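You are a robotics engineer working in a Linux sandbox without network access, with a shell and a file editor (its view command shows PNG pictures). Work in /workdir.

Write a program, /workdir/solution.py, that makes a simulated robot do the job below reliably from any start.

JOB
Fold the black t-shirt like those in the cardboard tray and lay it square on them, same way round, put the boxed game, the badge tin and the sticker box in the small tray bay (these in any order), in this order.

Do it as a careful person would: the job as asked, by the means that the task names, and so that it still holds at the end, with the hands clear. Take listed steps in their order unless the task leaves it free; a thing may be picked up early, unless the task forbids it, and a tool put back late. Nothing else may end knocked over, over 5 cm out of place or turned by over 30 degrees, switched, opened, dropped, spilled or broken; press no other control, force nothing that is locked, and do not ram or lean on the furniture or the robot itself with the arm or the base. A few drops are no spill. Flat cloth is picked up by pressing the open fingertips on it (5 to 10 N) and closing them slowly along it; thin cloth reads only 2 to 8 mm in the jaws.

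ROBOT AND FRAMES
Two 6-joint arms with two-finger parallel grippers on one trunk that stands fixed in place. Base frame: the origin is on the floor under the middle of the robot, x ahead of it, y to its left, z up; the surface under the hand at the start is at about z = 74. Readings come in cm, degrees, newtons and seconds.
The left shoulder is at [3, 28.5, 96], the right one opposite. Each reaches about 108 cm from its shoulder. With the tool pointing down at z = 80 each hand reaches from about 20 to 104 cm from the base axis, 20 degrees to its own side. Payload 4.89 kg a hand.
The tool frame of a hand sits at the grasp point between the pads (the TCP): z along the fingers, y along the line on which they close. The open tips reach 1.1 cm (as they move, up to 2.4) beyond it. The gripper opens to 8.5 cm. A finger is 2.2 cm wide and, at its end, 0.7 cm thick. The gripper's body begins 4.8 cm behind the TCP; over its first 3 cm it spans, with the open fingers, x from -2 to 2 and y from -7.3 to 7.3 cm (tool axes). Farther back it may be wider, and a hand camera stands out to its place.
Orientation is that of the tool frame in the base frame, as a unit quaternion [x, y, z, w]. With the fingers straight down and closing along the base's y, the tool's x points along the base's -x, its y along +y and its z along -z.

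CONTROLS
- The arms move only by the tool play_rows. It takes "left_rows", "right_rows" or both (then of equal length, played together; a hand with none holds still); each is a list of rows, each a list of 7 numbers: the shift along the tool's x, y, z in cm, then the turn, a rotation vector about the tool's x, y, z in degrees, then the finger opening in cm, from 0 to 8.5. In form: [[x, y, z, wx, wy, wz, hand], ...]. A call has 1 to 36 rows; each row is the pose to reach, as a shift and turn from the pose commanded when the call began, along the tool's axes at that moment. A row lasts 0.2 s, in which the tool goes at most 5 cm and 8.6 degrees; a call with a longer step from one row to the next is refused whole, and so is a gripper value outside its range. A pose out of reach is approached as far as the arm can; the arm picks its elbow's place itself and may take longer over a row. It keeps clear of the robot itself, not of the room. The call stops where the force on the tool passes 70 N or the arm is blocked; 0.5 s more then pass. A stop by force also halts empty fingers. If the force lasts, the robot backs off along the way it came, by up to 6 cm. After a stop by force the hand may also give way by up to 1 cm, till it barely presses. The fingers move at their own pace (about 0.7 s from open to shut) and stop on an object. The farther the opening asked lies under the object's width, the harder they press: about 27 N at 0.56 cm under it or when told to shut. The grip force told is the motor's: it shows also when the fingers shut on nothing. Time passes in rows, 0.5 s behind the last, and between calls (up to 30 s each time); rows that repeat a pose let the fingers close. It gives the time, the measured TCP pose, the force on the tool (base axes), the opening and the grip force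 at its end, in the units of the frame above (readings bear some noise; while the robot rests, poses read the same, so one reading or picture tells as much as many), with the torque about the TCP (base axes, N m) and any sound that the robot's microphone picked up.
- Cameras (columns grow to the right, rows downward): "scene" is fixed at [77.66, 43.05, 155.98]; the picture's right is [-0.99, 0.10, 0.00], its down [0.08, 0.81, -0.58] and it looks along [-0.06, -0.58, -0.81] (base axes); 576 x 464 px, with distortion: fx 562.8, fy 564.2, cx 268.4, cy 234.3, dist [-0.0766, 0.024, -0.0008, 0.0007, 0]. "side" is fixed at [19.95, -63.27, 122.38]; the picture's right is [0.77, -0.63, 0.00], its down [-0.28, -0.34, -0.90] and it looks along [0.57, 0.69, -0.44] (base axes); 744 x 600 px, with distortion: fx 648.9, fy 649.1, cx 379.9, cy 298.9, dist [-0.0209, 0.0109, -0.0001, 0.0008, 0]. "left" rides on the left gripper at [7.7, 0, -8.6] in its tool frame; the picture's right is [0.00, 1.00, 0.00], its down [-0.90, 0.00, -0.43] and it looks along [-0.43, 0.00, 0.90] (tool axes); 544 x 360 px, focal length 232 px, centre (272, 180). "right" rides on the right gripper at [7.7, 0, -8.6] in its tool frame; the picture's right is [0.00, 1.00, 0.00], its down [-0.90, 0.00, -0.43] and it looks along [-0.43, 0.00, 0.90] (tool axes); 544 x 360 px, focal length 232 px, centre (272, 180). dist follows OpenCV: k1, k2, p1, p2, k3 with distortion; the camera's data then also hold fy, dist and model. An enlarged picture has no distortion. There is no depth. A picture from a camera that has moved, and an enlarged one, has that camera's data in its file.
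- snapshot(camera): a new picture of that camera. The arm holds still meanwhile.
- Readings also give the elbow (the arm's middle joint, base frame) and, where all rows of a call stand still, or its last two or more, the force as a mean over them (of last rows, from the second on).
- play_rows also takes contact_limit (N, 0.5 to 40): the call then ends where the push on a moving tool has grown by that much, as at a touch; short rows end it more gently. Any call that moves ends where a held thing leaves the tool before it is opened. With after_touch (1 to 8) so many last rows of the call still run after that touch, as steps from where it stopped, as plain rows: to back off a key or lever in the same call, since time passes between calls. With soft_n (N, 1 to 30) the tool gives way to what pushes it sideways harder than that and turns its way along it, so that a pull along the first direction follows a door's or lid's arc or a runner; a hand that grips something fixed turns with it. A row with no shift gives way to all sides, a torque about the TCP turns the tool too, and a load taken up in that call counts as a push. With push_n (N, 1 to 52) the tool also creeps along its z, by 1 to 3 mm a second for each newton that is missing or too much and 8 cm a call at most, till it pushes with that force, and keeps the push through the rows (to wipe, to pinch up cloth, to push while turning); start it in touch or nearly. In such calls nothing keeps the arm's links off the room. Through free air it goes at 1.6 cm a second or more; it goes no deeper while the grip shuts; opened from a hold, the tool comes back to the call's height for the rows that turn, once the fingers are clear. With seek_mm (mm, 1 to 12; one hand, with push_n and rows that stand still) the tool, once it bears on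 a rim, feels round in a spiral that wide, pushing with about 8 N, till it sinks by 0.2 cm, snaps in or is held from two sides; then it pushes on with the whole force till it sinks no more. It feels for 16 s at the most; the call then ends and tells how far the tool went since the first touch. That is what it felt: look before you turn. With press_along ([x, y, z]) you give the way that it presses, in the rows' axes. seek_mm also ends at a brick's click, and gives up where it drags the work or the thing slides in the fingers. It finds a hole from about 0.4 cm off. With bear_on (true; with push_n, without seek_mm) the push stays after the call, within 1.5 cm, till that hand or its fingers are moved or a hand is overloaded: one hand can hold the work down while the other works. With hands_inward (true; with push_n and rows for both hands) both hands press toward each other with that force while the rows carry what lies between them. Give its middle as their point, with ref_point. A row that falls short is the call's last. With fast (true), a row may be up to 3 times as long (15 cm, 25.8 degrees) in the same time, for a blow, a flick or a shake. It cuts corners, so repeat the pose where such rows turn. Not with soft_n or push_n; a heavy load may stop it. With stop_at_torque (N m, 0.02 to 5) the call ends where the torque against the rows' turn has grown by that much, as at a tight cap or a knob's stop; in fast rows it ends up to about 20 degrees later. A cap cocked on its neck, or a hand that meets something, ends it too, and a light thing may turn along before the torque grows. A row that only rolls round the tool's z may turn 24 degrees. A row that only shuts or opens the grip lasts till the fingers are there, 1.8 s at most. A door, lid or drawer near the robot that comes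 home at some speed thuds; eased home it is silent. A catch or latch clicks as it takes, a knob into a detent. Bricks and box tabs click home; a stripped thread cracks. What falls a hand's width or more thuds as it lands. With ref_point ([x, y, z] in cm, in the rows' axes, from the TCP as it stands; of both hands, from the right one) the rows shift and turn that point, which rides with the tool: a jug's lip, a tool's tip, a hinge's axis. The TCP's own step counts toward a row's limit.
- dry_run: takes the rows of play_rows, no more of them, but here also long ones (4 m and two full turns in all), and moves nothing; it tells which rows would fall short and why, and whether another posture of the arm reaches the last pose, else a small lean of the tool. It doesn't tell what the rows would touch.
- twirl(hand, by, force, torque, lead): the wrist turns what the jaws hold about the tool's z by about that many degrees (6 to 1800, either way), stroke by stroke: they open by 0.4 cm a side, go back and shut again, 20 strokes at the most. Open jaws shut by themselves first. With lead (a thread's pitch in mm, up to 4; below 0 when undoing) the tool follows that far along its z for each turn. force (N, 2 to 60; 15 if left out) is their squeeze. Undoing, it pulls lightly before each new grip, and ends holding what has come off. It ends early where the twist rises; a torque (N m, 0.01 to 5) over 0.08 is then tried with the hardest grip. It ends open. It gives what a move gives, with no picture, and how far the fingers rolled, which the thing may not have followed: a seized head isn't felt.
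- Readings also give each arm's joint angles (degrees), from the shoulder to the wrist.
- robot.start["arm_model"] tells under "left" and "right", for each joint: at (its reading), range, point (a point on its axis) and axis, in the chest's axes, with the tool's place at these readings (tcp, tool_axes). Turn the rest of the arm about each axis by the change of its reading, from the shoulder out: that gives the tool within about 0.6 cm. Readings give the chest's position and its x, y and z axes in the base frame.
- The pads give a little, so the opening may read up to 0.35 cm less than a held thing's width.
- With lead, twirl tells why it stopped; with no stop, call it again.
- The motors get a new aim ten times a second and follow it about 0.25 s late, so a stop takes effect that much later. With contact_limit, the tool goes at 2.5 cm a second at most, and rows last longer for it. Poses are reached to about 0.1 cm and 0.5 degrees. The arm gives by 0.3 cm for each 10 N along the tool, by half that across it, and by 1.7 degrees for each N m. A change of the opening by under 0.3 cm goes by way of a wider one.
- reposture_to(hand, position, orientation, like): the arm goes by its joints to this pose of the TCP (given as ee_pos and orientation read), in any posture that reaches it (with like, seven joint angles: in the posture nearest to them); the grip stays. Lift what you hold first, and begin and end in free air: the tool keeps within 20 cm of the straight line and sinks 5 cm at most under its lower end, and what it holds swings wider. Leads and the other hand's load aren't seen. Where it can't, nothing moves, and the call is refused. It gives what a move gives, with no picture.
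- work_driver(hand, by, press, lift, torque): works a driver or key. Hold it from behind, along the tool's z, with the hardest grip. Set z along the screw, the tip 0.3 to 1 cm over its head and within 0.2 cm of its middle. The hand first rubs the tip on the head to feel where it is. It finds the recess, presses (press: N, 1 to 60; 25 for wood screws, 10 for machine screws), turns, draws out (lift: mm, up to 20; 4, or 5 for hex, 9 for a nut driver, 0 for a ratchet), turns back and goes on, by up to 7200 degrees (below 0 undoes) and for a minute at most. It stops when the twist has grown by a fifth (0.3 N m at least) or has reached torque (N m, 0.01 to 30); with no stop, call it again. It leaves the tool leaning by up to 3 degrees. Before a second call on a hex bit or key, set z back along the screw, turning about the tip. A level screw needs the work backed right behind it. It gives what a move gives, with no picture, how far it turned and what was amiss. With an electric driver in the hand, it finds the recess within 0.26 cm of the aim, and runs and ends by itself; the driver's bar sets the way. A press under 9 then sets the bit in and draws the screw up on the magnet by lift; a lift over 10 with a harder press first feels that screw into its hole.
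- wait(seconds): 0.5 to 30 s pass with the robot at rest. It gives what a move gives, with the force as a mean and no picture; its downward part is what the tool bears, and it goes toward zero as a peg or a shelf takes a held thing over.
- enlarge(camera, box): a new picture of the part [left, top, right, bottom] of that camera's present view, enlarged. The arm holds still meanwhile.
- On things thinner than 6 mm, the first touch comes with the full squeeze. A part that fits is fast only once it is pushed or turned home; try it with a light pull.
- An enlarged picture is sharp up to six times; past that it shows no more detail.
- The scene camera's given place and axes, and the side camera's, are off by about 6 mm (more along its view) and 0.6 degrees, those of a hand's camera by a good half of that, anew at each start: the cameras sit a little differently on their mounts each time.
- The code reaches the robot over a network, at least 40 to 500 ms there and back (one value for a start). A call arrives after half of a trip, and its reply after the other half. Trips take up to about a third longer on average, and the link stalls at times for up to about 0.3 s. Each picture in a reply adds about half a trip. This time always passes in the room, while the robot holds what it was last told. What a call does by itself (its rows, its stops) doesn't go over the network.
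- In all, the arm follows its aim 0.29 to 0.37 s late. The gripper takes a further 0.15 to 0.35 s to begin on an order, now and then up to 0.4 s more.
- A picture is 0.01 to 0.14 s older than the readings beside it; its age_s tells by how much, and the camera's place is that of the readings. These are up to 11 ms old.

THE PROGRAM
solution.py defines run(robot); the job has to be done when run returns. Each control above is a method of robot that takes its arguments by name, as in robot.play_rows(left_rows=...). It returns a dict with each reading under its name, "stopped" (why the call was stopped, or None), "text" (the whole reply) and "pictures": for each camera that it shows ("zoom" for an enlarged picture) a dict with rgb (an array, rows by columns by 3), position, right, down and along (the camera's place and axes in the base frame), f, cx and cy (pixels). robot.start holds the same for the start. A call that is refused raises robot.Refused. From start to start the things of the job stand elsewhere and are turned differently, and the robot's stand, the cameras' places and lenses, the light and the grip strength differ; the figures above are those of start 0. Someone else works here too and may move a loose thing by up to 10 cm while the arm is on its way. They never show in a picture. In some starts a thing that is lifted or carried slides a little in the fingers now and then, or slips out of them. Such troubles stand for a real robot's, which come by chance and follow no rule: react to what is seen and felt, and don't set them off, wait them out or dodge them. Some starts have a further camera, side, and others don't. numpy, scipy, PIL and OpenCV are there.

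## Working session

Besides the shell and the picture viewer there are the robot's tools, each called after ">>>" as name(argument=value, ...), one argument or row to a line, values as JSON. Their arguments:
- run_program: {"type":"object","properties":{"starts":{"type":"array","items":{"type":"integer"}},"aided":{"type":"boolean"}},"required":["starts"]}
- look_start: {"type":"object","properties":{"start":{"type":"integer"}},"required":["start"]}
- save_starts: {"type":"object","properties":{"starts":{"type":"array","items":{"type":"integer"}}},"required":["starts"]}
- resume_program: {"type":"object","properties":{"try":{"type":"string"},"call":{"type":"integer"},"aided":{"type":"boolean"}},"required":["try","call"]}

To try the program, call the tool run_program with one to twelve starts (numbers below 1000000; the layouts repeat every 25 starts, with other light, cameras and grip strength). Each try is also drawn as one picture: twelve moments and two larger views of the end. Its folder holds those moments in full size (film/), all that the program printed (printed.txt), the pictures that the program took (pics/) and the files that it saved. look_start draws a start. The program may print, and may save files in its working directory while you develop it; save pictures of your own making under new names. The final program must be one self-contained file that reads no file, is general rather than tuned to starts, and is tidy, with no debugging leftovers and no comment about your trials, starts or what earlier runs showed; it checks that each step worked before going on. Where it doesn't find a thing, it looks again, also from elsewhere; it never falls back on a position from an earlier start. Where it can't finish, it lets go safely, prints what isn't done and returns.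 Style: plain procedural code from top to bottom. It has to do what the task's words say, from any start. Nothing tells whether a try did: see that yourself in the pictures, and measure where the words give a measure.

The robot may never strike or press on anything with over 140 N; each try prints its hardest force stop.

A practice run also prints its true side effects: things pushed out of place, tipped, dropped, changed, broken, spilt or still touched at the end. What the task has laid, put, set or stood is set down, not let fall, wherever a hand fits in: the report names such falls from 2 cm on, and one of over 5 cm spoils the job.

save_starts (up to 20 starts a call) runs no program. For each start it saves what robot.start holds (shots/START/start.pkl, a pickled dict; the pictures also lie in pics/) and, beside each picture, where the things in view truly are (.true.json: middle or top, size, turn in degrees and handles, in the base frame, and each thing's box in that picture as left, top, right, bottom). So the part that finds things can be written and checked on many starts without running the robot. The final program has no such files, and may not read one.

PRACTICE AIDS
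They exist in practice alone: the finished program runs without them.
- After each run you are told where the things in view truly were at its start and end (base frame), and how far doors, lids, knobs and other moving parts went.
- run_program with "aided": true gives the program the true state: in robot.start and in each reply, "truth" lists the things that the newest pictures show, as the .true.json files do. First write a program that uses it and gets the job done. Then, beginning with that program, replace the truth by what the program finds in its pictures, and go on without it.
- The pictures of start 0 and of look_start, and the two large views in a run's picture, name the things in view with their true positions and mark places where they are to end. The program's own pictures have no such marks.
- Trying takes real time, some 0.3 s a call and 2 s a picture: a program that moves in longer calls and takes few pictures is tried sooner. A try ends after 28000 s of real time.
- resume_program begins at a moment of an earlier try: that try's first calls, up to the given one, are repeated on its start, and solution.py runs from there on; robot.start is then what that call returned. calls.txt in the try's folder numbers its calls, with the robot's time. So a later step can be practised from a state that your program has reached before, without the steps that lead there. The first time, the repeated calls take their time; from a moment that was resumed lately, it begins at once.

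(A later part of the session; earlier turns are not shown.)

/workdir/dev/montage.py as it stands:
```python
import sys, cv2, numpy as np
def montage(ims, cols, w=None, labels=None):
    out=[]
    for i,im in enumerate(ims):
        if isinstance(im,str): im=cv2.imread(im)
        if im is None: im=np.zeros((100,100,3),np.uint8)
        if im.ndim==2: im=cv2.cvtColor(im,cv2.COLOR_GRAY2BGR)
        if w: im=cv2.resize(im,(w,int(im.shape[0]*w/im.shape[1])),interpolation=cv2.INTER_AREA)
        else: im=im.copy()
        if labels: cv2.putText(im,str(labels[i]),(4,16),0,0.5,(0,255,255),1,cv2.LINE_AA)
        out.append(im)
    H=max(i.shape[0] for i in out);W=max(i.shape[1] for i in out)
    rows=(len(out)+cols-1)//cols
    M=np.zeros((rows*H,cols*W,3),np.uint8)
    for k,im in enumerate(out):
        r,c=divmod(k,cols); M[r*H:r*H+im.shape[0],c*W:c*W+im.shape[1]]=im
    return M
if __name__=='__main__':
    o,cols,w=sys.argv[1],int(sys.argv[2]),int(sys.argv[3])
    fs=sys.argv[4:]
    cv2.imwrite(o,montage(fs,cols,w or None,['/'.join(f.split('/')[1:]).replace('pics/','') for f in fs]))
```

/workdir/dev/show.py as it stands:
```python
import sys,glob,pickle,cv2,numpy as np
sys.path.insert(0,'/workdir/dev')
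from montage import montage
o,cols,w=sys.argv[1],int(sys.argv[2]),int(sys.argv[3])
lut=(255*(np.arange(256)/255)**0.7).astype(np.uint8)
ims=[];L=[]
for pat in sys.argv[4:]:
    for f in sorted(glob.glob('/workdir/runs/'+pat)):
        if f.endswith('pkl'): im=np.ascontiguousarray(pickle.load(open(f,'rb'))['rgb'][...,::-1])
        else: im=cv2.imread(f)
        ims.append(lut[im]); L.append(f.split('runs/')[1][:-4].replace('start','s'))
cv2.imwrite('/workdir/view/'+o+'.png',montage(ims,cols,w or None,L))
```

>>> run_program(
  starts=[804,805,806,808,810,813,815,818,819,821,822,823],
)

```text
start 804: the program ran to its end; ended at 339 s after 157 calls; force stops 0; side effects: none; picture: runs/028_start804/film.png
truly, at the start (base frame, cm): black t-shirt middle [53.8, -15.6, 77.2], its own corners (two of the hem, then the upper outer ends) [[45.9, -16.1, 74.1], [53.1, -15.1, 74.1], [58.7, -25.4, 74.1], [48.3, -7.9, 74.1]], the middle of its top edge [62.2, -17.7, 74.5], 20% lying open; boxed game middle [87.3, 2.8, 77.7], turned -90.0 degrees; small tray bay top [74.4, 20.6, 74.4], turned -87.0 degrees; badge tin middle [86.3, 29.7, 75.3], turned 148.0 degrees; sticker box middle [77.9, -1.4, 75.5], turned -21.0 degrees; folded black t-shirt middle [53.1, 19.1, 77.5], turned -86.0 degrees; folded black t-shirt middle [54.4, 19.8, 75.4], turned -89.0 degrees; stall tray middle [59.4, 19.9, 75.4], turned -87.0 degrees; air blower middle [50.0, 39.5, 79.1], turned -90.0 degrees; swab tube middle [43.0, 39.5, 77.8], turned -90.0 degrees; contact fluid bottle middle [50.0, 47.0, 77.5], turned -90.0 degrees; care caddy middle [67.6, 47.0, 75.5], turned -90.0 degrees; contact eraser middle [43.0, 47.0, 76.3], turned -90.0 degrees; blue cap middle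 [36.5, 39.5, 75.4], turned 90.0 degrees; screen spray bottle middle [50.0, 54.5, 79.0], turned -90.0 degrees; key brush middle [43.0, 54.5, 77.8], turned -90.0 degrees
truly, at the end (base frame, cm): black t-shirt middle [51.2, 19.6, 80.0], its own corners (two of the hem, then the upper outer ends) [[60.2, 27.4, 79.5], [61.1, 16.2, 79.3], [56.6, 15.1, 80.9], [53.4, 21.3, 80.0]], the middle of its top edge [61.6, 22.2, 78.7], 27% lying open; boxed game middle [75.1, 14.2, 78.1], turned 3.0 degrees; small tray bay top [74.4, 20.6, 74.4], turned -87.0 degrees; badge tin middle [74.6, 23.8, 75.7], turned 59.0 degrees; sticker box middle [74.4, 29.5, 75.9], turned 3.0 degrees; care kit leaflet middle [103.9, 37.0, 87.3], turned -90.0 degrees; stall tray middle [59.4, 19.9, 75.4], turned -87.0 degrees; folded black t-shirt middle [53.1, 19.1, 77.5], turned -86.0 degrees; folded black t-shirt middle [54.4, 19.8, 75.4], turned -89.0 degrees

start 805: the program ran to its end; ended at 341 s after 144 calls; force stops 0; side effects: none; picture: runs/028_start805/film.png
truly, at the start (base frame, cm): black t-shirt middle [43.8, -25.5, 77.2], its own corners (two of the hem, then the upper outer ends) [[35.9, -26.0, 74.1], [43.1, -25.1, 74.1], [48.8, -35.4, 74.1], [38.3, -17.9, 74.1]], the middle of its top edge [52.2, -27.7, 74.5], 20% lying open; boxed game middle [73.5, 0.6, 77.7], turned 176.0 degrees; small tray bay top [59.1, 11.2, 74.4], turned -88.0 degrees; badge tin middle [71.0, 15.6, 75.3], turned -82.0 degrees; sticker box middle [71.9, -7.1, 75.5], turned 143.0 degrees; folded black t-shirt middle [37.8, 10.1, 77.5], turned -87.0 degrees; stall tray middle [44.1, 10.7, 75.4], turned -88.0 degrees; air blower middle [40.0, 29.5, 79.1], turned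 -90.0 degrees; folded black t-shirt middle [38.9, 10.6, 75.4], turned -90.0 degrees; care caddy middle [57.6, 37.0, 75.5], turned -90.0 degrees; swab tube middle [33.0, 29.5, 77.8], turned -90.0 degrees; contact fluid bottle middle [40.0, 37.0, 77.5], turned -90.0 degrees; grey washing tub middle [92.2, -16.0, 78.2], turned -90.0 degrees; contact eraser middle [33.0, 37.0, 76.3], turned -90.0 degrees; screen spray bottle middle [40.0, 44.5, 79.0], turned -90.0 degrees; blue cap middle [26.5, 29.5, 75.4], turned 90.0 degrees
truly, at the end (base frame, cm): black t-shirt middle [37.5, 10.4, 80.1], its own corners (two of the hem, then the upper outer ends) [[45.2, 17.4, 78.8], [43.9, 1.8, 80.7], [38.6, 9.0, 81.2], [40.7, 10.7, 80.0]], the middle of its top edge [48.9, 12.4, 78.6], 27% lying open; boxed game middle [59.5, 4.2, 78.1], turned 92.0 degrees; small tray bay top [59.1, 11.2, 74.4], turned -88.0 degrees; badge tin middle [59.3, 12.6, 75.7], turned -31.0 degrees; sticker box middle [59.1, 19.6, 75.9], turned 92.0 degrees; stall tray middle [44.1, 10.7, 75.4], turned -88.0 degrees; folded black t-shirt middle [37.8, 10.1, 77.5], turned -87.0 degrees; folded black t-shirt middle [38.9, 10.6, 75.4], turned -90.0 degrees; care kit leaflet middle [93.9, 27.0, 87.3], turned -90.0 degrees; care caddy middle [57.6, 37.0, 75.5], turned -90.0 degrees; air blower middle [40.0, 29.5, 79.1], turned -90.0 degrees

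start 806: the program ran to its end; ended at 317 s after 141 calls; force stops 0; side effects: none; picture: runs/028_start806/film.png
truly, at the start (base frame, cm): black t-shirt middle [43.8, -25.6, 77.2], its own corners (two of the hem, then the upper outer ends) [[35.9, -26.1, 74.1], [43.1, -25.1, 74.1], [48.7, -35.4, 74.1], [38.3, -17.9, 74.1]], the middle of its top edge [52.2, -27.7, 74.5], 20% lying open; boxed game middle [71.5, 14.4, 77.7], turned -86.0 degrees; small tray bay top [60.7, 5.6, 74.4], turned -97.0 degrees; badge tin middle [78.1, 13.2, 75.3], turned -74.0 degrees; sticker box middle [74.7, 4.3, 75.5], turned -170.0 degrees; air blower middle [40.0, 29.5, 79.1], turned -90.0 degrees; care caddy middle [57.6, 37.0, 75.5], turned -90.0 degrees; contact fluid bottle middle [40.0, 37.0, 77.5], turned -90.0 degrees; swab tube middle [33.0, 29.5, 77.8], turned -90.0 degrees; screen spray bottle middle [40.0, 44.5, 79.0], turned -90.0 degrees; folded black t-shirt middle [39.5, 7.7, 77.5], turned -96.0 degrees; stall tray middle [45.9, 7.4, 75.4], turned -97.0 degrees; contact eraser middle [33.0, 37.0, 76.3], turned -90.0 degrees; folded black t-shirt middle [40.5, 7.4, 75.4], turned -98.0 degrees; key brush middle [33.0, 44.5, 77.8], turned -90.0 degrees; grey washing tub middle [86.6, -16.0, 78.2], turned -99.0 degrees
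truly, at the end (base frame, cm): black t-shirt middle [38.7, 8.1, 80.1], its own corners (two of the hem, then the upper outer ends) [[47.1, 17.2, 78.9], [45.5, 2.5, 79.4], [42.0, 4.3, 80.5], [41.1, 7.5, 80.4]], the middle of its top edge [49.5, 7.7, 78.7], 27% lying open; boxed game middle [61.2, 12.7, 78.1], turned -7.0 degrees; small tray bay top [60.7, 5.6, 74.4], turned -97.0 degrees; badge tin middle [60.4, 6.7, 75.7], turned -171.0 degrees; sticker box middle [59.4, -2.5, 75.9], turned -97.0 degrees; stall tray middle [45.9, 7.4, 75.4], turned -97.0 degrees; folded black t-shirt middle [39.5, 7.7, 77.5], turned -96.0 degrees; folded black t-shirt middle [40.5, 7.4, 75.4], turned -98.0 degrees

start 808: the program ran to its end; ended at 321 s after 141 calls; force stops 0; side effects: none; picture: runs/028_start808/film.png
truly, at the start (base frame, cm): black t-shirt middle [43.8, -25.6, 77.2], its own corners (two of the hem, then the upper outer ends) [[35.9, -26.1, 74.1], [43.1, -25.1, 74.1], [48.7, -35.4, 74.1], [38.3, -17.9, 74.1]], the middle of its top edge [52.2, -27.7, 74.5], 20% lying open; boxed game middle [75.5, 3.6, 77.7], turned -136.0 degrees; small tray bay top [58.4, 5.6, 74.4], turned -91.0 degrees; badge tin middle [77.6, 24.2, 75.3], turned 77.0 degrees; sticker box middle [69.2, 19.5, 75.5], turned 72.0 degrees; air blower middle [40.0, 29.5, 79.1], turned -90.0 degrees; contact fluid bottle middle [40.0, 37.0, 77.5], turned -90.0 degrees; swab tube middle [33.0, 29.5, 77.8], turned -90.0 degrees; care caddy middle [57.6, 37.0, 75.5], turned -90.0 degrees; screen spray bottle middle [40.0, 44.5, 79.0], turned -90.0 degrees; contact eraser middle [33.0, 37.0, 76.3], turned -90.0 degrees; key brush middle [33.0, 44.5, 77.8],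 turned -90.0 degrees; green nozzle cap middle [29.7, 33.3, 74.9], turned 90.0 degrees; folded black t-shirt middle [37.1, 5.4, 77.5], turned -89.0 degrees; blue cap middle [26.5, 29.5, 75.4], turned 90.0 degrees; stall tray middle [43.4, 5.8, 75.4], turned -91.0 degrees
truly, at the end (base frame, cm): black t-shirt middle [36.6, 5.4, 80.3], its own corners (two of the hem, then the upper outer ends) [[44.1, 9.3, 79.4], [44.2, 1.0, 79.5], [40.3, 5.3, 82.0], [39.4, 5.6, 80.4]], the middle of its top edge [47.1, 6.1, 78.7], 26% lying open; boxed game middle [58.9, 13.1, 78.1], turned -91.0 degrees; small tray bay top [58.4, 5.6, 74.4], turned -91.0 degrees; badge tin middle [58.7, 5.2, 75.7], turned -34.0 degrees; sticker box middle [58.5, -2.4, 75.9], turned 89.0 degrees; stall tray middle [43.4, 5.8, 75.4], turned -91.0 degrees; folded black t-shirt middle [37.0, 5.4, 77.5], turned -89.0 degrees; folded black t-shirt middle [38.0, 5.7, 75.4], turned -92.0 degrees

start 810: the program ran to its end; ended at 337 s after 142 calls; force stops 0; side effects: none; picture: runs/028_start810/film.png
truly, at the start (base frame, cm): black t-shirt middle [43.2, -37.4, 77.2], its own corners (two of the hem, then the upper outer ends) [[51.1, -36.9, 74.1], [43.9, -37.9, 74.1], [38.3, -27.6, 74.1], [48.7, -45.1, 74.1]], the middle of its top edge [34.8, -35.3, 74.5], 20% lying open; boxed game middle [79.7, -0.9, 77.7], turned -74.0 degrees; small tray bay top [60.9, -0.7, 74.4], turned -85.0 degrees; badge tin middle [73.2, -1.9, 75.3], turned -100.0 degrees; sticker box middle [74.5, 11.6, 75.5], turned -10.0 degrees; care caddy middle [57.6, 27.0, 75.5], turned -90.0 degrees; care kit leaflet middle [93.9, 17.0, 87.3], turned -90.0 degrees; screen spray bottle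 middle [40.0, 34.5, 79.0], turned -90.0 degrees; contact fluid bottle middle [40.0, 27.0, 77.5], turned -90.0 degrees; air blower middle [40.0, 19.5, 79.1], turned -90.0 degrees; grey washing tub middle [89.0, -23.9, 78.2], turned -89.0 degrees
truly, at the end (base frame, cm): black t-shirt middle [40.5, -3.2, 80.1], its own corners (two of the hem, then the upper outer ends) [[49.6, 5.6, 78.0], [46.4, -7.9, 80.3], [45.7, -1.3, 80.4], [45.7, -6.1, 79.7]], the middle of its top edge [51.9, -3.0, 78.0], 28% lying open; boxed game middle [61.7, -8.1, 78.1], turned -85.0 degrees; small tray bay top [60.9, -0.7, 74.4], turned -85.0 degrees; badge tin middle [61.0, -0.4, 75.7], turned -164.0 degrees; sticker box middle [60.5, 6.8, 75.9], turned -84.0 degrees; stall tray middle [45.9, -2.1, 75.4], turned -85.0 degrees; folded black t-shirt middle [39.7, -3.2, 77.5], turned -83.0 degrees; folded black t-shirt middle [40.9, -2.3, 75.4], turned -86.0 degrees; care kit leaflet middle [93.9, 17.0, 87.3], turned -90.0 degrees

start 813: the program ran to its end; ended at 308 s after 141 calls; force stops 0; side effects: none; picture: runs/028_start813/film.png
truly, at the start (base frame, cm): black t-shirt middle [48.8, -20.6, 77.2], its own corners (two of the hem, then the upper outer ends) [[40.9, -21.1, 74.1], [48.1, -20.1, 74.1], [53.7, -30.4, 74.1], [43.3, -12.9, 74.1]], the middle of its top edge [57.2, -22.7, 74.5], 20% lying open; boxed game middle [76.2, 16.4, 77.7], turned -77.0 degrees; small tray bay top [63.7, 7.0, 74.4], turned -90.0 degrees; badge tin middle [78.0, -0.8, 75.3], turned -33.0 degrees; sticker box middle [82.3, 29.8, 75.5], turned -42.0 degrees; key brush middle [38.0, 49.5, 77.8], turned -90.0 degrees; screen spray bottle middle [45.0, 49.5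, 79.0], turned -90.0 degrees; yellow screw cap middle [31.5, 49.5, 74.8], turned 90.0 degrees; contact eraser middle [38.0, 42.0, 76.3], turned -90.0 degrees; contact fluid bottle middle [45.0, 42.0, 77.5], turned -90.0 degrees; purple cap middle [31.5, 42.0, 74.8], turned 90.0 degrees; green nozzle cap middle [34.7, 38.3, 74.9], turned 90.0 degrees; swab tube middle [38.0, 34.5, 77.8], turned -90.0 degrees; air blower middle [45.0, 34.5, 79.1], turned -90.0 degrees; blue cap middle [31.5, 34.5, 75.4], turned 90.0 degrees; care caddy middle [62.6, 42.0, 75.5], turned -90.0 degrees
truly, at the end (base frame, cm): black t-shirt middle [41.3, 6.4, 80.1], its own corners (two of the hem, then the upper outer ends) [[48.2, 11.4, 79.9], [48.2, 0.6, 80.3], [47.1, 6.9, 81.9], [43.1, 8.8, 80.1]], the middle of its top edge [51.7, 7.0, 78.7], 27% lying open; boxed game middle [63.4, 14.8, 78.1], turned -180.0 degrees; small tray bay top [63.7, 7.0, 74.4], turned -90.0 degrees; badge tin middle [63.4, 9.3, 75.7], turned 56.0 degrees; sticker box middle [63.4, -1.1, 75.9], turned -90.0 degrees; stall tray middle [48.7, 6.9, 75.4], turned -90.0 degrees; folded black t-shirt middle [42.4, 6.5, 77.5], turned -89.0 degrees; folded black t-shirt middle [43.4, 6.9, 75.4], turned -91.0 degrees

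start 815: the program ran to its end; ended at 373 s after 151 calls; force stops 0; side effects: none; picture: runs/028_start815/film.png
truly, at the start (base frame, cm): black t-shirt middle [43.8, -35.5, 77.2], its own corners (two of the hem, then the upper outer ends) [[35.9, -36.0, 74.1], [43.1, -35.1, 74.1], [48.8, -45.4, 74.1], [38.3, -27.9, 74.1]], the middle of its top edge [52.2, -37.7, 74.5], 20% lying open; boxed game middle [77.6, 15.4, 77.7], turned 170.0 degrees; small tray bay top [59.4, -6.2, 74.4], turned -91.0 degrees; badge tin middle [78.5, 3.2, 75.3], turned 44.0 degrees; sticker box middle [73.8, -16.9, 75.5], turned 29.0 degrees; care caddy middle [57.6, 27.0, 75.5], turned -90.0 degrees; air blower middle [40.0, 19.5, 79.1], turned -90.0 degrees; contact fluid bottle middle [40.0, 27.0, 77.5], turned -90.0 degrees; care kit leaflet middle [93.9, 17.0, 87.3], turned -90.0 degrees; screen spray bottle middle [40.0, 34.5, 79.0], turned -90.0 degrees; swab tube middle [33.0, 19.5, 77.8], turned -90.0 degrees
truly, at the end (base frame, cm): black t-shirt middle [38.6, -6.0, 79.8], its own corners (two of the hem, then the upper outer ends) [[45.0, 4.0, 79.1], [44.5, -11.0, 79.7], [45.1, -11.5, 80.6], [43.8, -3.7, 79.0]], the middle of its top edge [50.1, -5.4, 77.2], 31% lying open; boxed game middle [59.9, 1.4, 78.1], turned 89.0 degrees; small tray bay top [59.4, -6.2, 74.4], turned -91.0 degrees; badge tin middle [59.7, -5.7, 75.7], turned -47.0 degrees; sticker box middle [59.5, -14.3, 75.9], turned 89.0 degrees; air blower middle [40.0, 19.5, 79.1], turned -90.0 degrees; contact fluid bottle middle [40.0, 27.0, 77.5], turned -90.0 degrees; swab tube middle [33.0, 19.5, 77.8], turned -90.0 degrees; screen spray bottle middle [40.0, 34.5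, 79.0], turned -90.0 degrees; contact eraser middle [33.0, 27.0, 76.3], turned -90.0 degrees; care caddy middle [57.6, 27.0, 75.5], turned -90.0 degrees; key brush middle [33.0, 34.5, 77.8], turned -90.0 degrees; green nozzle cap middle [29.7, 23.3, 74.9], turned 90.0 degrees; blue cap middle [26.5, 19.5, 75.4], turned 90.0 degrees; stall tray middle [44.4, -5.9, 75.4], turned -91.0 degrees; purple cap middle [26.5, 27.0, 74.8], turned 90.0 degrees

start 818: the program ran to its end; ended at 327 s after 141 calls; force stops 0; side effects: none; picture: runs/028_start818/film.png
truly, at the start (base frame, cm): black t-shirt middle [43.8, -25.6, 77.2], its own corners (two of the hem, then the upper outer ends) [[35.9, -26.1, 74.1], [43.1, -25.1, 74.1], [48.7, -35.4, 74.1], [38.3, -17.9, 74.1]], the middle of its top edge [52.2, -27.7, 74.5], 20% lying open; boxed game middle [78.3, 19.7, 77.7], turned -165.0 degrees; small tray bay top [63.3, 3.6, 74.4], turned -92.0 degrees; badge tin middle [78.8, 10.7, 75.3], turned 32.0 degrees; sticker box middle [74.5, -3.9, 75.5], turned -66.0 degrees; care caddy middle [57.6, 37.0, 75.5], turned -90.0 degrees; air blower middle [40.0, 29.5, 79.1], turned -90.0 degrees; contact fluid bottle middle [40.0, 37.0, 77.5], turned -90.0 degrees; grey washing tub middle [92.4, -11.3, 78.2], turned -91.0 degrees; swab tube middle [33.0, 29.5, 77.8], turned -90.0 degrees; folded black t-shirt middle [42.0, 4.0, 77.5], turned -91.0 degrees; stall tray middle [48.3, 4.2, 75.4], turned -92.0 degrees; burnt video chip middle [81.0, -58.8, 74.5], turned -90.0 degrees; screen spray bottle middle [40.0, 44.5, 79.0], turned -90.0 degrees; yellow cloth middle [94.9, -47.1, 75.7], its own corners [[83.5, -42.2, 74.9], [88.0, -47.5, 74.1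], [100.4, -56.5, 74.1], [99.1, -42.6, 75.3]], 29% lying open; black thumb nut middle [61.3, -67.0, 79.2], turned -90.0 degrees
truly, at the end (base frame, cm): black t-shirt middle [42.0, 4.1, 80.0], its own corners (two of the hem, then the upper outer ends) [[50.2, 10.0, 79.2], [50.8, -1.4, 79.0], [48.0, 3.9, 81.2], [43.4, 5.4, 80.5]], the middle of its top edge [53.2, 4.8, 78.6], 28% lying open; boxed game middle [64.0, 12.0, 78.1], turned 87.0 degrees; small tray bay top [63.3, 3.6, 74.4], turned -92.0 degrees; badge tin middle [63.5, 2.9, 75.7], turned -59.0 degrees; sticker box middle [63.2, -4.1, 75.9], turned -3.0 degrees; stall tray middle [48.3, 4.2, 75.4], turned -92.0 degrees; folded black t-shirt middle [41.9, 4.0, 77.5], turned -91.0 degrees; folded black t-shirt middle [42.9, 4.2, 75.4], turned -94.0 degrees; care kit leaflet middle [93.9, 27.0, 87.3], turned -90.0 degrees

start 819: the program ran to its end; ended at 317 s after 136 calls; force stops 0; side effects: none; picture: runs/028_start819/film.png
truly, at the start (base frame, cm): black t-shirt middle [48.8, -35.6, 77.2], its own corners (two of the hem, then the upper outer ends) [[40.9, -36.1, 74.1], [48.1, -35.1, 74.1], [53.7, -45.4, 74.1], [43.3, -27.9, 74.1]], the middle of its top edge [57.2, -37.7, 74.5], 20% lying open; boxed game middle [79.6, 9.6, 77.7], turned -74.0 degrees; small tray bay top [68.3, -5.4, 74.4], turned -89.0 degrees; badge tin middle [79.9, -18.9, 75.3], turned -4.0 degrees; sticker box middle [81.1, 0.7, 75.5], turned 90.0 degrees; air blower middle [45.0, 19.5, 79.1], turned -90.0 degrees; contact fluid bottle middle [45.0, 27.0, 77.5], turned -90.0 degrees; swab tube middle [38.0, 19.5, 77.8], turned -90.0 degrees; screen spray bottle middle [45.0, 34.5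, 79.0], turned -90.0 degrees; care caddy middle [62.6, 27.0, 75.5], turned -90.0 degrees; contact eraser middle [38.0, 27.0, 76.3], turned -90.0 degrees; key brush middle [38.0, 34.5, 77.8], turned -90.0 degrees; green nozzle cap middle [34.7, 23.3, 74.9], turned 90.0 degrees; blue cap middle [31.5, 19.5, 75.4], turned 90.0 degrees; purple cap middle [31.5, 27.0, 74.8], turned 90.0 degrees; folded black t-shirt middle [47.0, -6.2, 77.5], turned -88.0 degrees
truly, at the end (base frame, cm): black t-shirt middle [46.5, -6.4, 80.1], its own corners (two of the hem, then the upper outer ends) [[54.8, 2.9, 79.4], [52.6, -9.1, 79.7], [50.5, -6.6, 80.8], [47.9, -5.8, 80.2]], the middle of its top edge [58.5, -7.0, 78.5], 27% lying open; boxed game middle [67.7, 1.4, 78.1], turned -89.0 degrees; small tray bay top [68.3, -5.4, 74.4], turned -89.0 degrees; badge tin middle [67.8, -8.2, 75.7], turned 87.0 degrees; sticker box middle [67.8, -14.2, 75.9], turned 1.0 degrees; air blower middle [45.0, 19.5, 79.1], turned -90.0 degrees; contact fluid bottle middle [45.0, 27.0, 77.5], turned -90.0 degrees; screen spray bottle middle [45.0, 34.5, 79.0], turned -90.0 degrees; swab tube middle [38.0, 19.5, 77.8], turned -90.0 degrees; contact eraser middle [38.0, 27.0, 76.3], turned -90.0 degrees; key brush middle [38.0, 34.5, 77.8], turned -90.0 degrees; care caddy middle [62.6, 27.0, 75.5], turned -90.0 degrees; green nozzle cap middle [34.7, 23.3, 74.9], turned 90.0 degrees; blue cap middle [31.5, 19.5, 75.4], turned 90.0 degrees; stall tray middle [53.3, -5.7, 75.4], turned -89.0 degrees; purple cap middle [31.5, 27.0, 74.8], turned 90.0 degrees

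start 821: the program ran to its end; ended at 347 s after 142 calls; force stops 0; side effects: none; picture: runs/028_start821/film.png
truly, at the start (base frame, cm): black t-shirt middle [53.8, -15.6, 77.2], its own corners (two of the hem, then the upper outer ends) [[45.9, -16.1, 74.1], [53.1, -15.1, 74.1], [58.7, -25.4, 74.1], [48.3, -7.9, 74.1]], the middle of its top edge [62.2, -17.7, 74.5], 20% lying open; boxed game middle [87.2, 28.2, 77.7], turned 137.0 degrees; small tray bay top [70.1, 20.8, 74.4], turned -90.0 degrees; badge tin middle [85.9, 15.8, 75.3], turned 73.0 degrees; sticker box middle [76.6, -1.3, 75.5], turned -94.0 degrees; folded black t-shirt middle [48.8, 20.4, 77.5], turned -89.0 degrees; air blower middle [50.0, 39.5, 79.1], turned -90.0 degrees; folded black t-shirt middle [49.8, 20.8, 75.4], turned -92.0 degrees; swab tube middle [43.0, 39.5, 77.8], turned -90.0 degrees; stall tray middle [55.1, 20.8, 75.4], turned -90.0 degrees; contact fluid bottle middle [50.0, 47.0, 77.5], turned -90.0 degrees; contact eraser middle [43.0, 47.0, 76.3], turned -90.0 degrees; blue cap middle [36.5, 39.5, 75.4], turned 90.0 degrees; green nozzle cap middle [39.7, 43.3, 74.9], turned 90.0 degrees; care caddy middle [67.6, 47.0, 75.5], turned -90.0 degrees; screen spray bottle middle [50.0, 54.5, 79.0], turned -90.0 degrees
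truly, at the end (base frame, cm): black t-shirt middle [48.1, 21.3, 79.9], its own corners (two of the hem, then the upper outer ends) [[55.1, 31.3, 75.6], [53.9, 16.5, 80.5], [49.9, 21.2, 81.0], [52.4, 19.9, 79.0]], the middle of its top edge [58.9, 23.0, 78.7], 27% lying open; boxed game middle [70.4, 28.7, 78.1], turned -179.0 degrees; small tray bay top [70.1, 20.8, 74.4], turned -90.0 degrees; badge tin middle [70.3, 23.4, 75.7], turned 2.0 degrees; sticker box middle [70.3, 13.4, 75.9], turned -91.0 degrees; stall tray middle [55.1, 20.8, 75.4], turned -90.0 degrees; folded black t-shirt middle [48.8, 20.4, 77.5], turned -89.0 degrees; folded black t-shirt middle [49.8, 20.8, 75.4], turned -92.0 degrees; care kit leaflet middle [103.9, 37.0, 87.3], turned -90.0 degrees; care caddy middle [67.6, 47.0, 75.5], turned -90.0 degrees

start 822: the program ran to its end; ended at 312 s after 131 calls; force stops 0; side effects: none; picture: runs/028_start822/film.png
truly, at the start (base frame, cm): black t-shirt middle [48.2, -22.4, 77.2], its own corners (two of the hem, then the upper outer ends) [[56.1, -21.9, 74.1], [48.9, -22.9, 74.1], [43.3, -12.6, 74.1], [53.7, -30.1, 74.1]], the middle of its top edge [39.8, -20.3, 74.5], 20% lying open; boxed game middle [76.9, 9.3, 77.7], turned -119.0 degrees; small tray bay top [65.3, 12.5, 74.4], turned -90.0 degrees; badge tin middle [78.9, 24.9, 75.3], turned -5.0 degrees; sticker box middle [79.0, 0.1, 75.5], turned -38.0 degrees; care caddy middle [62.6, 42.0, 75.5], turned -90.0 degrees; screen spray bottle middle [45.0, 49.5, 79.0], turned -90.0 degrees; contact fluid bottle middle [45.0, 42.0, 77.5], turned -90.0 degrees; air blower middle [45.0, 34.5, 79.1], turned -90.0 degrees; care kit leaflet middle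 [98.9, 32.0, 87.3], turned -90.0 degrees; key brush middle [38.0, 49.5, 77.8], turned -90.0 degrees; swab tube middle [38.0, 34.5, 77.8], turned -90.0 degrees; contact eraser middle [38.0, 42.0, 76.3], turned -90.0 degrees; green nozzle cap middle [34.7, 38.3, 74.9], turned 90.0 degrees; stall tray middle [50.3, 12.5, 75.4], turned -90.0 degrees
truly, at the end (base frame, cm): black t-shirt middle [42.2, 11.9, 80.2], its own corners (two of the hem, then the upper outer ends) [[50.8, 19.7, 79.4], [47.7, 7.1, 80.4], [44.9, 10.8, 80.8], [43.7, 9.3, 80.9]], the middle of its top edge [53.3, 12.8, 78.7], 27% lying open; boxed game middle [65.2, 5.1, 78.1], turned -90.0 degrees; small tray bay top [65.3, 12.5, 74.4], turned -90.0 degrees; badge tin middle [65.1, 13.6, 75.7], turned -95.0 degrees; sticker box middle [65.1, 20.4, 75.9], turned -90.0 degrees; stall tray middle [50.3, 12.5, 75.4], turned -90.0 degrees; folded black t-shirt middle [44.0, 12.0, 77.5], turned -89.0 degrees; folded black t-shirt middle [45.0, 12.4, 75.4], turned -91.0 degrees; care kit leaflet middle [98.9, 32.0, 87.3], turned -90.0 degrees

start 823: the program ran to its end; ended at 303 s after 139 calls; force stops 0; side effects: none; picture: runs/028_start823/film.png
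truly, at the start (base frame, cm): black t-shirt middle [48.2, -37.4, 77.2], its own corners (two of the hem, then the upper outer ends) [[56.1, -36.9, 74.1], [48.9, -37.9, 74.1], [43.3, -27.6, 74.1], [53.7, -45.1, 74.1]], the middle of its top edge [39.8, -35.3, 74.5], 20% lying open; boxed game middle [78.2, 13.1, 77.7], turned -176.0 degrees; small tray bay top [64.7, -1.3, 74.4], turned -88.0 degrees; badge tin middle [76.9, -9.4, 75.3], turned -40.0 degrees; sticker box middle [73.2, -23.5, 75.5], turned 11.0 degrees; folded black t-shirt middle [43.5, -2.6, 77.5], turned -86.0 degrees; screen spray bottle middle [45.0, 34.5, 79.0], turned -90.0 degrees; key brush middle [38.0, 34.5, 77.8], turned -90.0 degrees; folded black t-shirt middle [44.7, -2.0, 75.4], turned -89.0 degrees; stall tray middle [49.7, -1.9, 75.4], turned -88.0 degrees
truly, at the end (base frame, cm): black t-shirt middle [42.3, -2.7, 80.2], its own corners (two of the hem, then the upper outer ends) [[51.8, 3.7, 78.7], [50.1, -4.8, 79.4], [45.1, -3.0, 81.5], [46.1, -5.5, 81.3]], the middle of its top edge [53.6, -3.6, 78.7], 25% lying open; boxed game middle [65.1, 6.7, 78.1], turned 178.0 degrees; small tray bay top [64.7, -1.3, 74.4], turned -88.0 degrees; badge tin middle [65.2, 1.7, 75.7], turned -106.0 degrees; sticker box middle [65.8, -8.6, 75.9], turned -177.0 degrees; stall tray middle [49.7, -1.9, 75.4], turned -88.0 degrees; folded black t-shirt middle [43.4, -2.6, 77.5], turned -86.0 degrees; folded black t-shirt middle [44.7, -2.0, 75.4], turned -89.0 degrees; care kit leaflet middle [98.9, 17.0, 87.3], turned -90.0 degrees
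```

```bash
cd /workdir && cp solution.py dev/solution_028.py && python dev/fin.py 028; cat runs/028*/printed.txt; for d in runs/028*; do echo "${d: -3}: $(awk '{c=substr($4,1,1); if($4=="play_rows")c="."; printf "%s", c}' $d/calls.txt)"; done; a=(); for d in runs/028*; do f=$(ls $d/pics/*zoom.png | tail -2 | head -1); a+=("${f#runs/}"); done; python dev/show.py a 4 440 "${a[@]}"
```

```text
028_start804 packet 20.7 x 17.9 a367 | end 22.3 x 19.1 a408 off [0.1 1.7] turn 6 beyond 11
028_start805 packet 22.0 x 17.7 a368 | end 23.2 x 19.9 a430 off [0.6 0.5] turn 3 beyond 2
028_start806 packet 21.9 x 17.1 a361 | end 21.8 x 19.0 a392 off [-0.1  0.7] turn 6 beyond 1
028_start808 packet 21.5 x 16.8 a349 | end 21.3 x 18.2 a372 off [0.4 0.6] turn 1 beyond 0
028_start810 packet 21.3 x 16.8 a349 | end 23.3 x 18.8 a420 off [ 0.9 -0.2] turn 1 beyond 0
028_start813 packet 21.4 x 18.2 a371 | end 22.2 x 19.3 a410 off [-0.2 -0. ] turn 0 beyond 0
028_start815 packet 22.7 x 18.6 a402 | end 23.2 x 20.3 a447 off [0.6 0.2] turn 5 beyond 1
028_start818 packet 21.7 x 18.5 a386 | end 22.6 x 19.5 a424 off [0.4 0.7] turn 2 beyond 0
028_start819 packet 22.4 x 17.3 a370 | end 23.0 x 18.6 a414 off [-0.4 -1.1] turn -0 beyond 0
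028_start821 packet 21.4 x 16.7 a348 | end 21.8 x 19.3 a396 off [0.3 1.3] turn 5 beyond 6
028_start822 packet 21.2 x 18.2 a372 | end 22.2 x 19.5 a409 off [-0.5  0.3] turn 3 beyond 0
028_start823 packet 21.7 x 17.2 a353 | end 22.5 x 17.5 a378 off [-0.   0.6] turn 3 beyond 0
804: .e.e.ed.ss........e.ss.......e.s.....e.s.....e.s......e.s.....e.ss.....e.e.e.ss......e.e.e.e.s.w...w....e.e.e.s.w...w...e.e.e.s.w...w....e.e.e.s.w...w....e.e
805: .e.e.ed.ss........e.ss.......e.s......e.s......e.s.....e.s......e.ss......e.e.e.ss......e.e.e.e.s.w...w....e.e.e.s.w...w....e.e.e.s.w...w....e.e
806: .e.e.ed.ss........e.ss.......e.s.....e.s.....e.s......e.s.....e.ss.....e.e.e.ss......e.e.e.e.s.w...w....e.e.e.s.w...w....e.e.e.s.w...w....e.e
808: .e.e.ed.ss........e.ss.......e.s.....e.s.....e.s.....e.s......e.ss.....e.e.e.ss......e.e.e.e.s.w...w....e.e.e.s.w...w....e.e.e.s.w...w....e.e
810: .e.e.ed.ss........e.ss.......e.s.....e.s......e.s.....e.s......e.ss.....e.e.e.ss......e.e.e.e.s.w...w....e.e.e.s.w...w....e.e.e.s.w...w....e.e
813: .e.e.ed.ss........e.ss.......e.s.....e.s.....e.s.....e.s......e.ss.....e.e.e.ss......e.e.e.e.s.w...w....e.e.e.s.w...w....e.e.e.s.w...w....e.e
815: .e.e.ed.ss........e.ss......e.ss......e.s......e.s.....e.s......e.s.....e.ss.....e.e.e.ss......e.e.e.e.s.w...w....e.e.e.s.w...w....e.e.e.s.w...w....e.e
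818: .e.e.ed.ss........e.ss......e.s......e.s.....e.s......e.s.....e.ss.....e.e.e.ss......e.e.e.e.s.w...w....e.e.e.s.w...w....e.e.e.s.w...w....e.e
819: .e.e.ed.ss........e.ss.......e.s......e.s......e.s......e.ss......e.e.e.ss......e.e.e.e.s.w...w....e.e.e.s.w...w....e.e.e.s.w...w....e.e
821: .e.e.ed.ss........e.ss......e.s.....e.s......e.s.....e.s......e.ss......e.e.e.ss......e.e.e.e.s.w...w....e.e.e.s.w...w....e.e.e.s.w...w....e.e
822: .e.e.ed.ss........e.ss......e.s.....e.s.....e.s.....e.ss.....e.e.e.ss......e.e.e.e.s.w...w....e.e.e.s.w...w....e.e.e.s.w...w....e.e
823: .e.e.ed.ss........e.ss......e.s....e.s.....e.s.....e.s.....e.ss......e.e.e.ss......e.e.e.e.s.w...w....e.e.e.s.w...w....e.e.e.s.w...w....e.e
```

View /workdir/view/out.png

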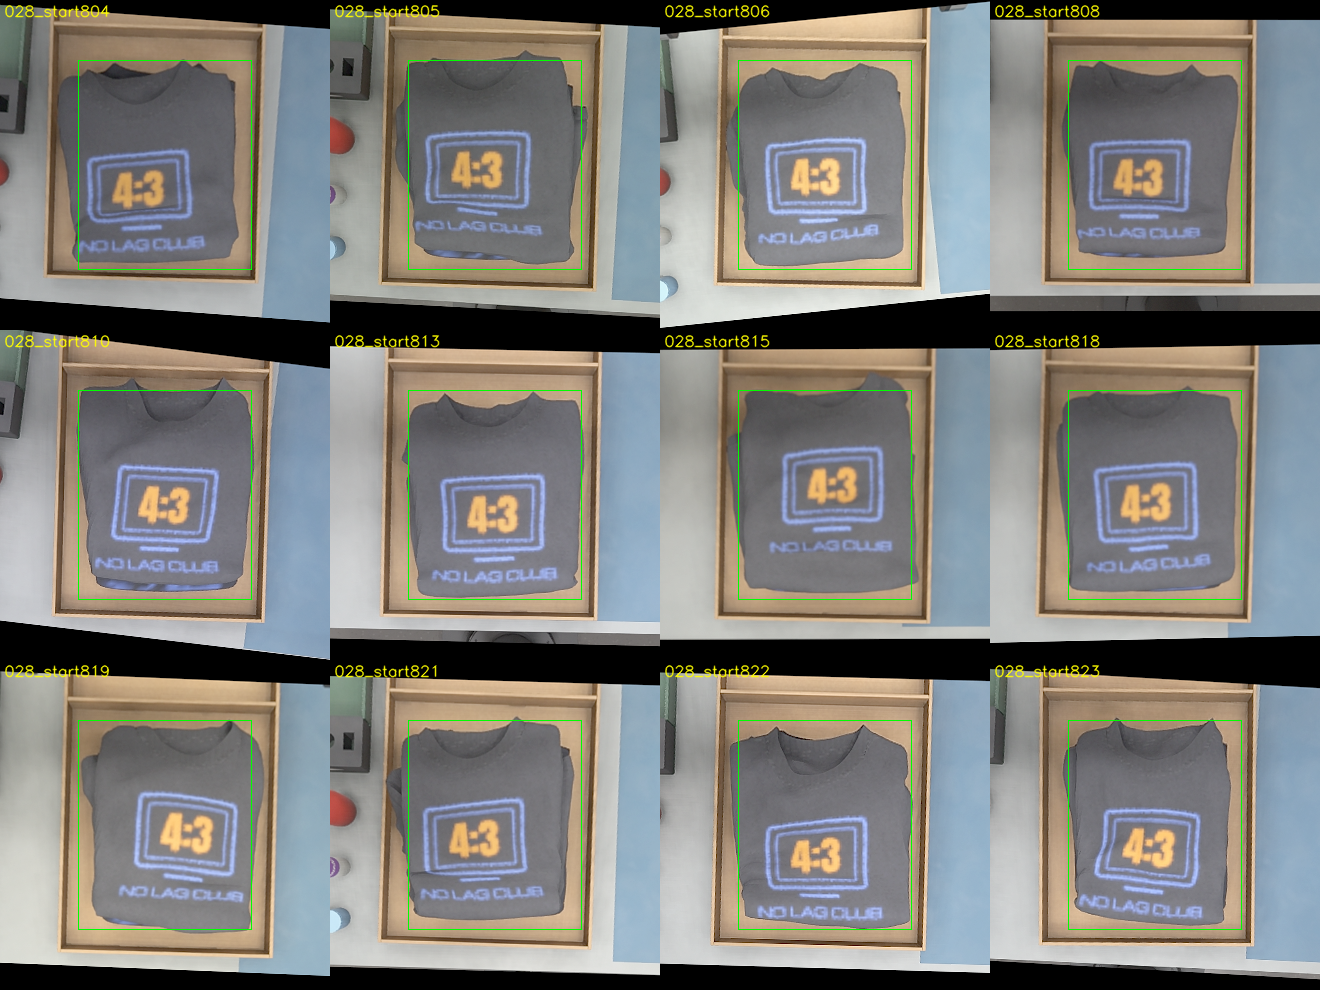

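View /workdir/view/a.png

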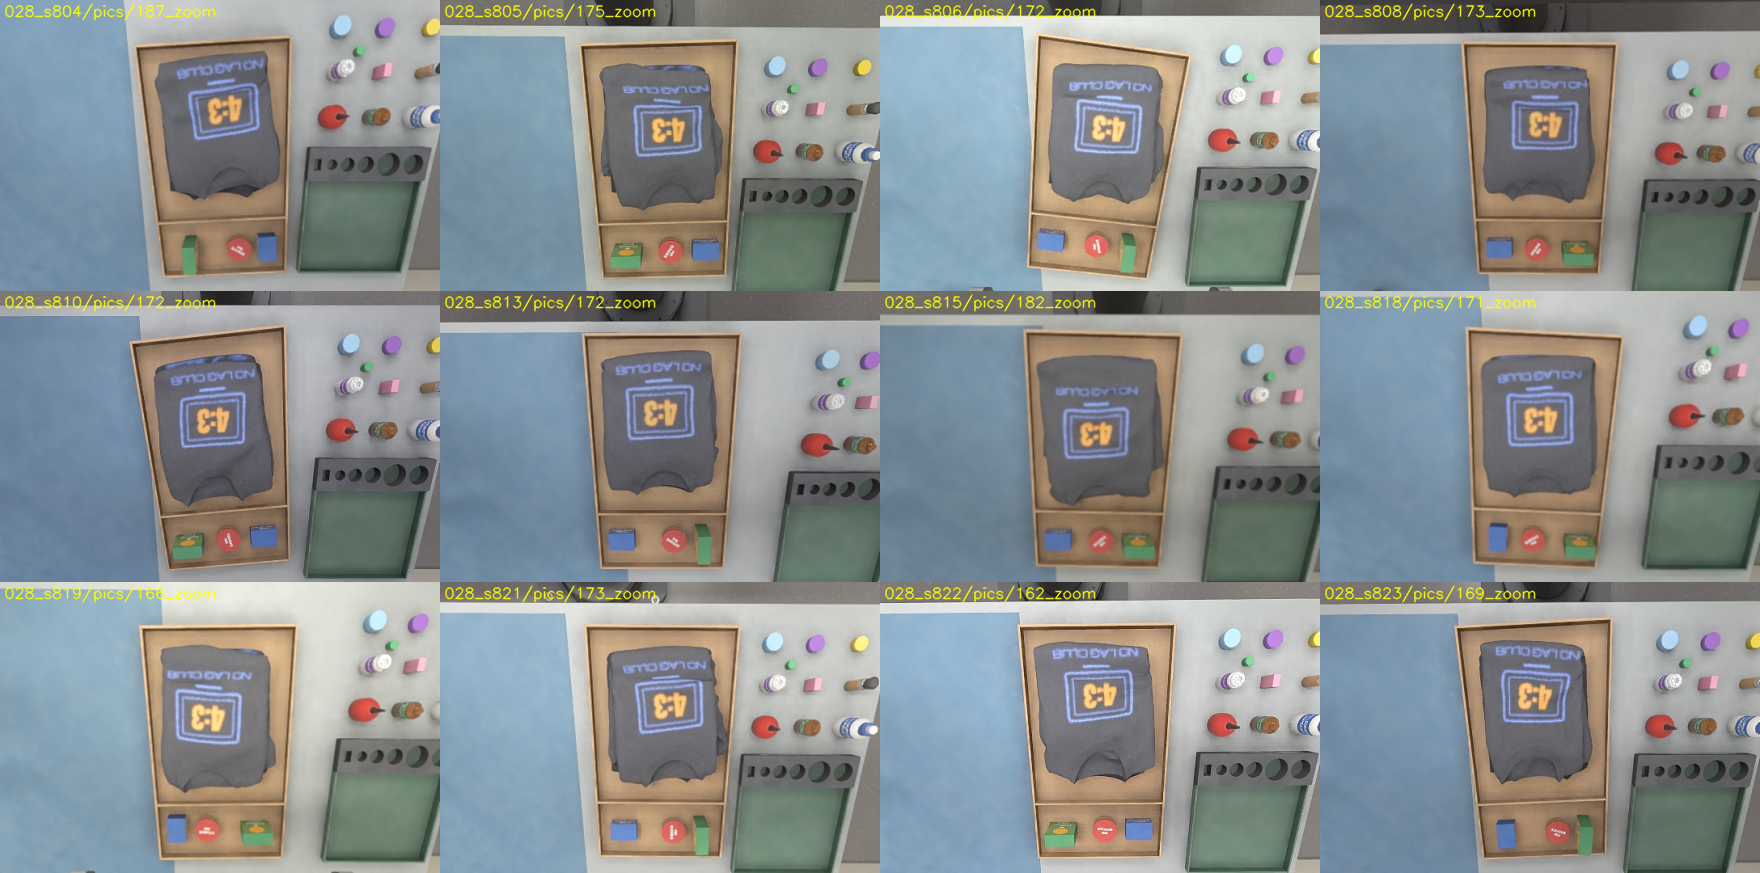

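```bash
cd /workdir && python dev/show.py a 4 330 '028_start804/pics/13[3-9]_*.png' '028_start804/pics/14?_*.png' '028_start804/pics/15?_*.png'; md5sum solution.py dev/solution_028.py
```

```text
4c3f2bcfdaa231edd4fa47805a77fb95  solution.py
4c3f2bcfdaa231edd4fa47805a77fb95  dev/solution_028.py
```

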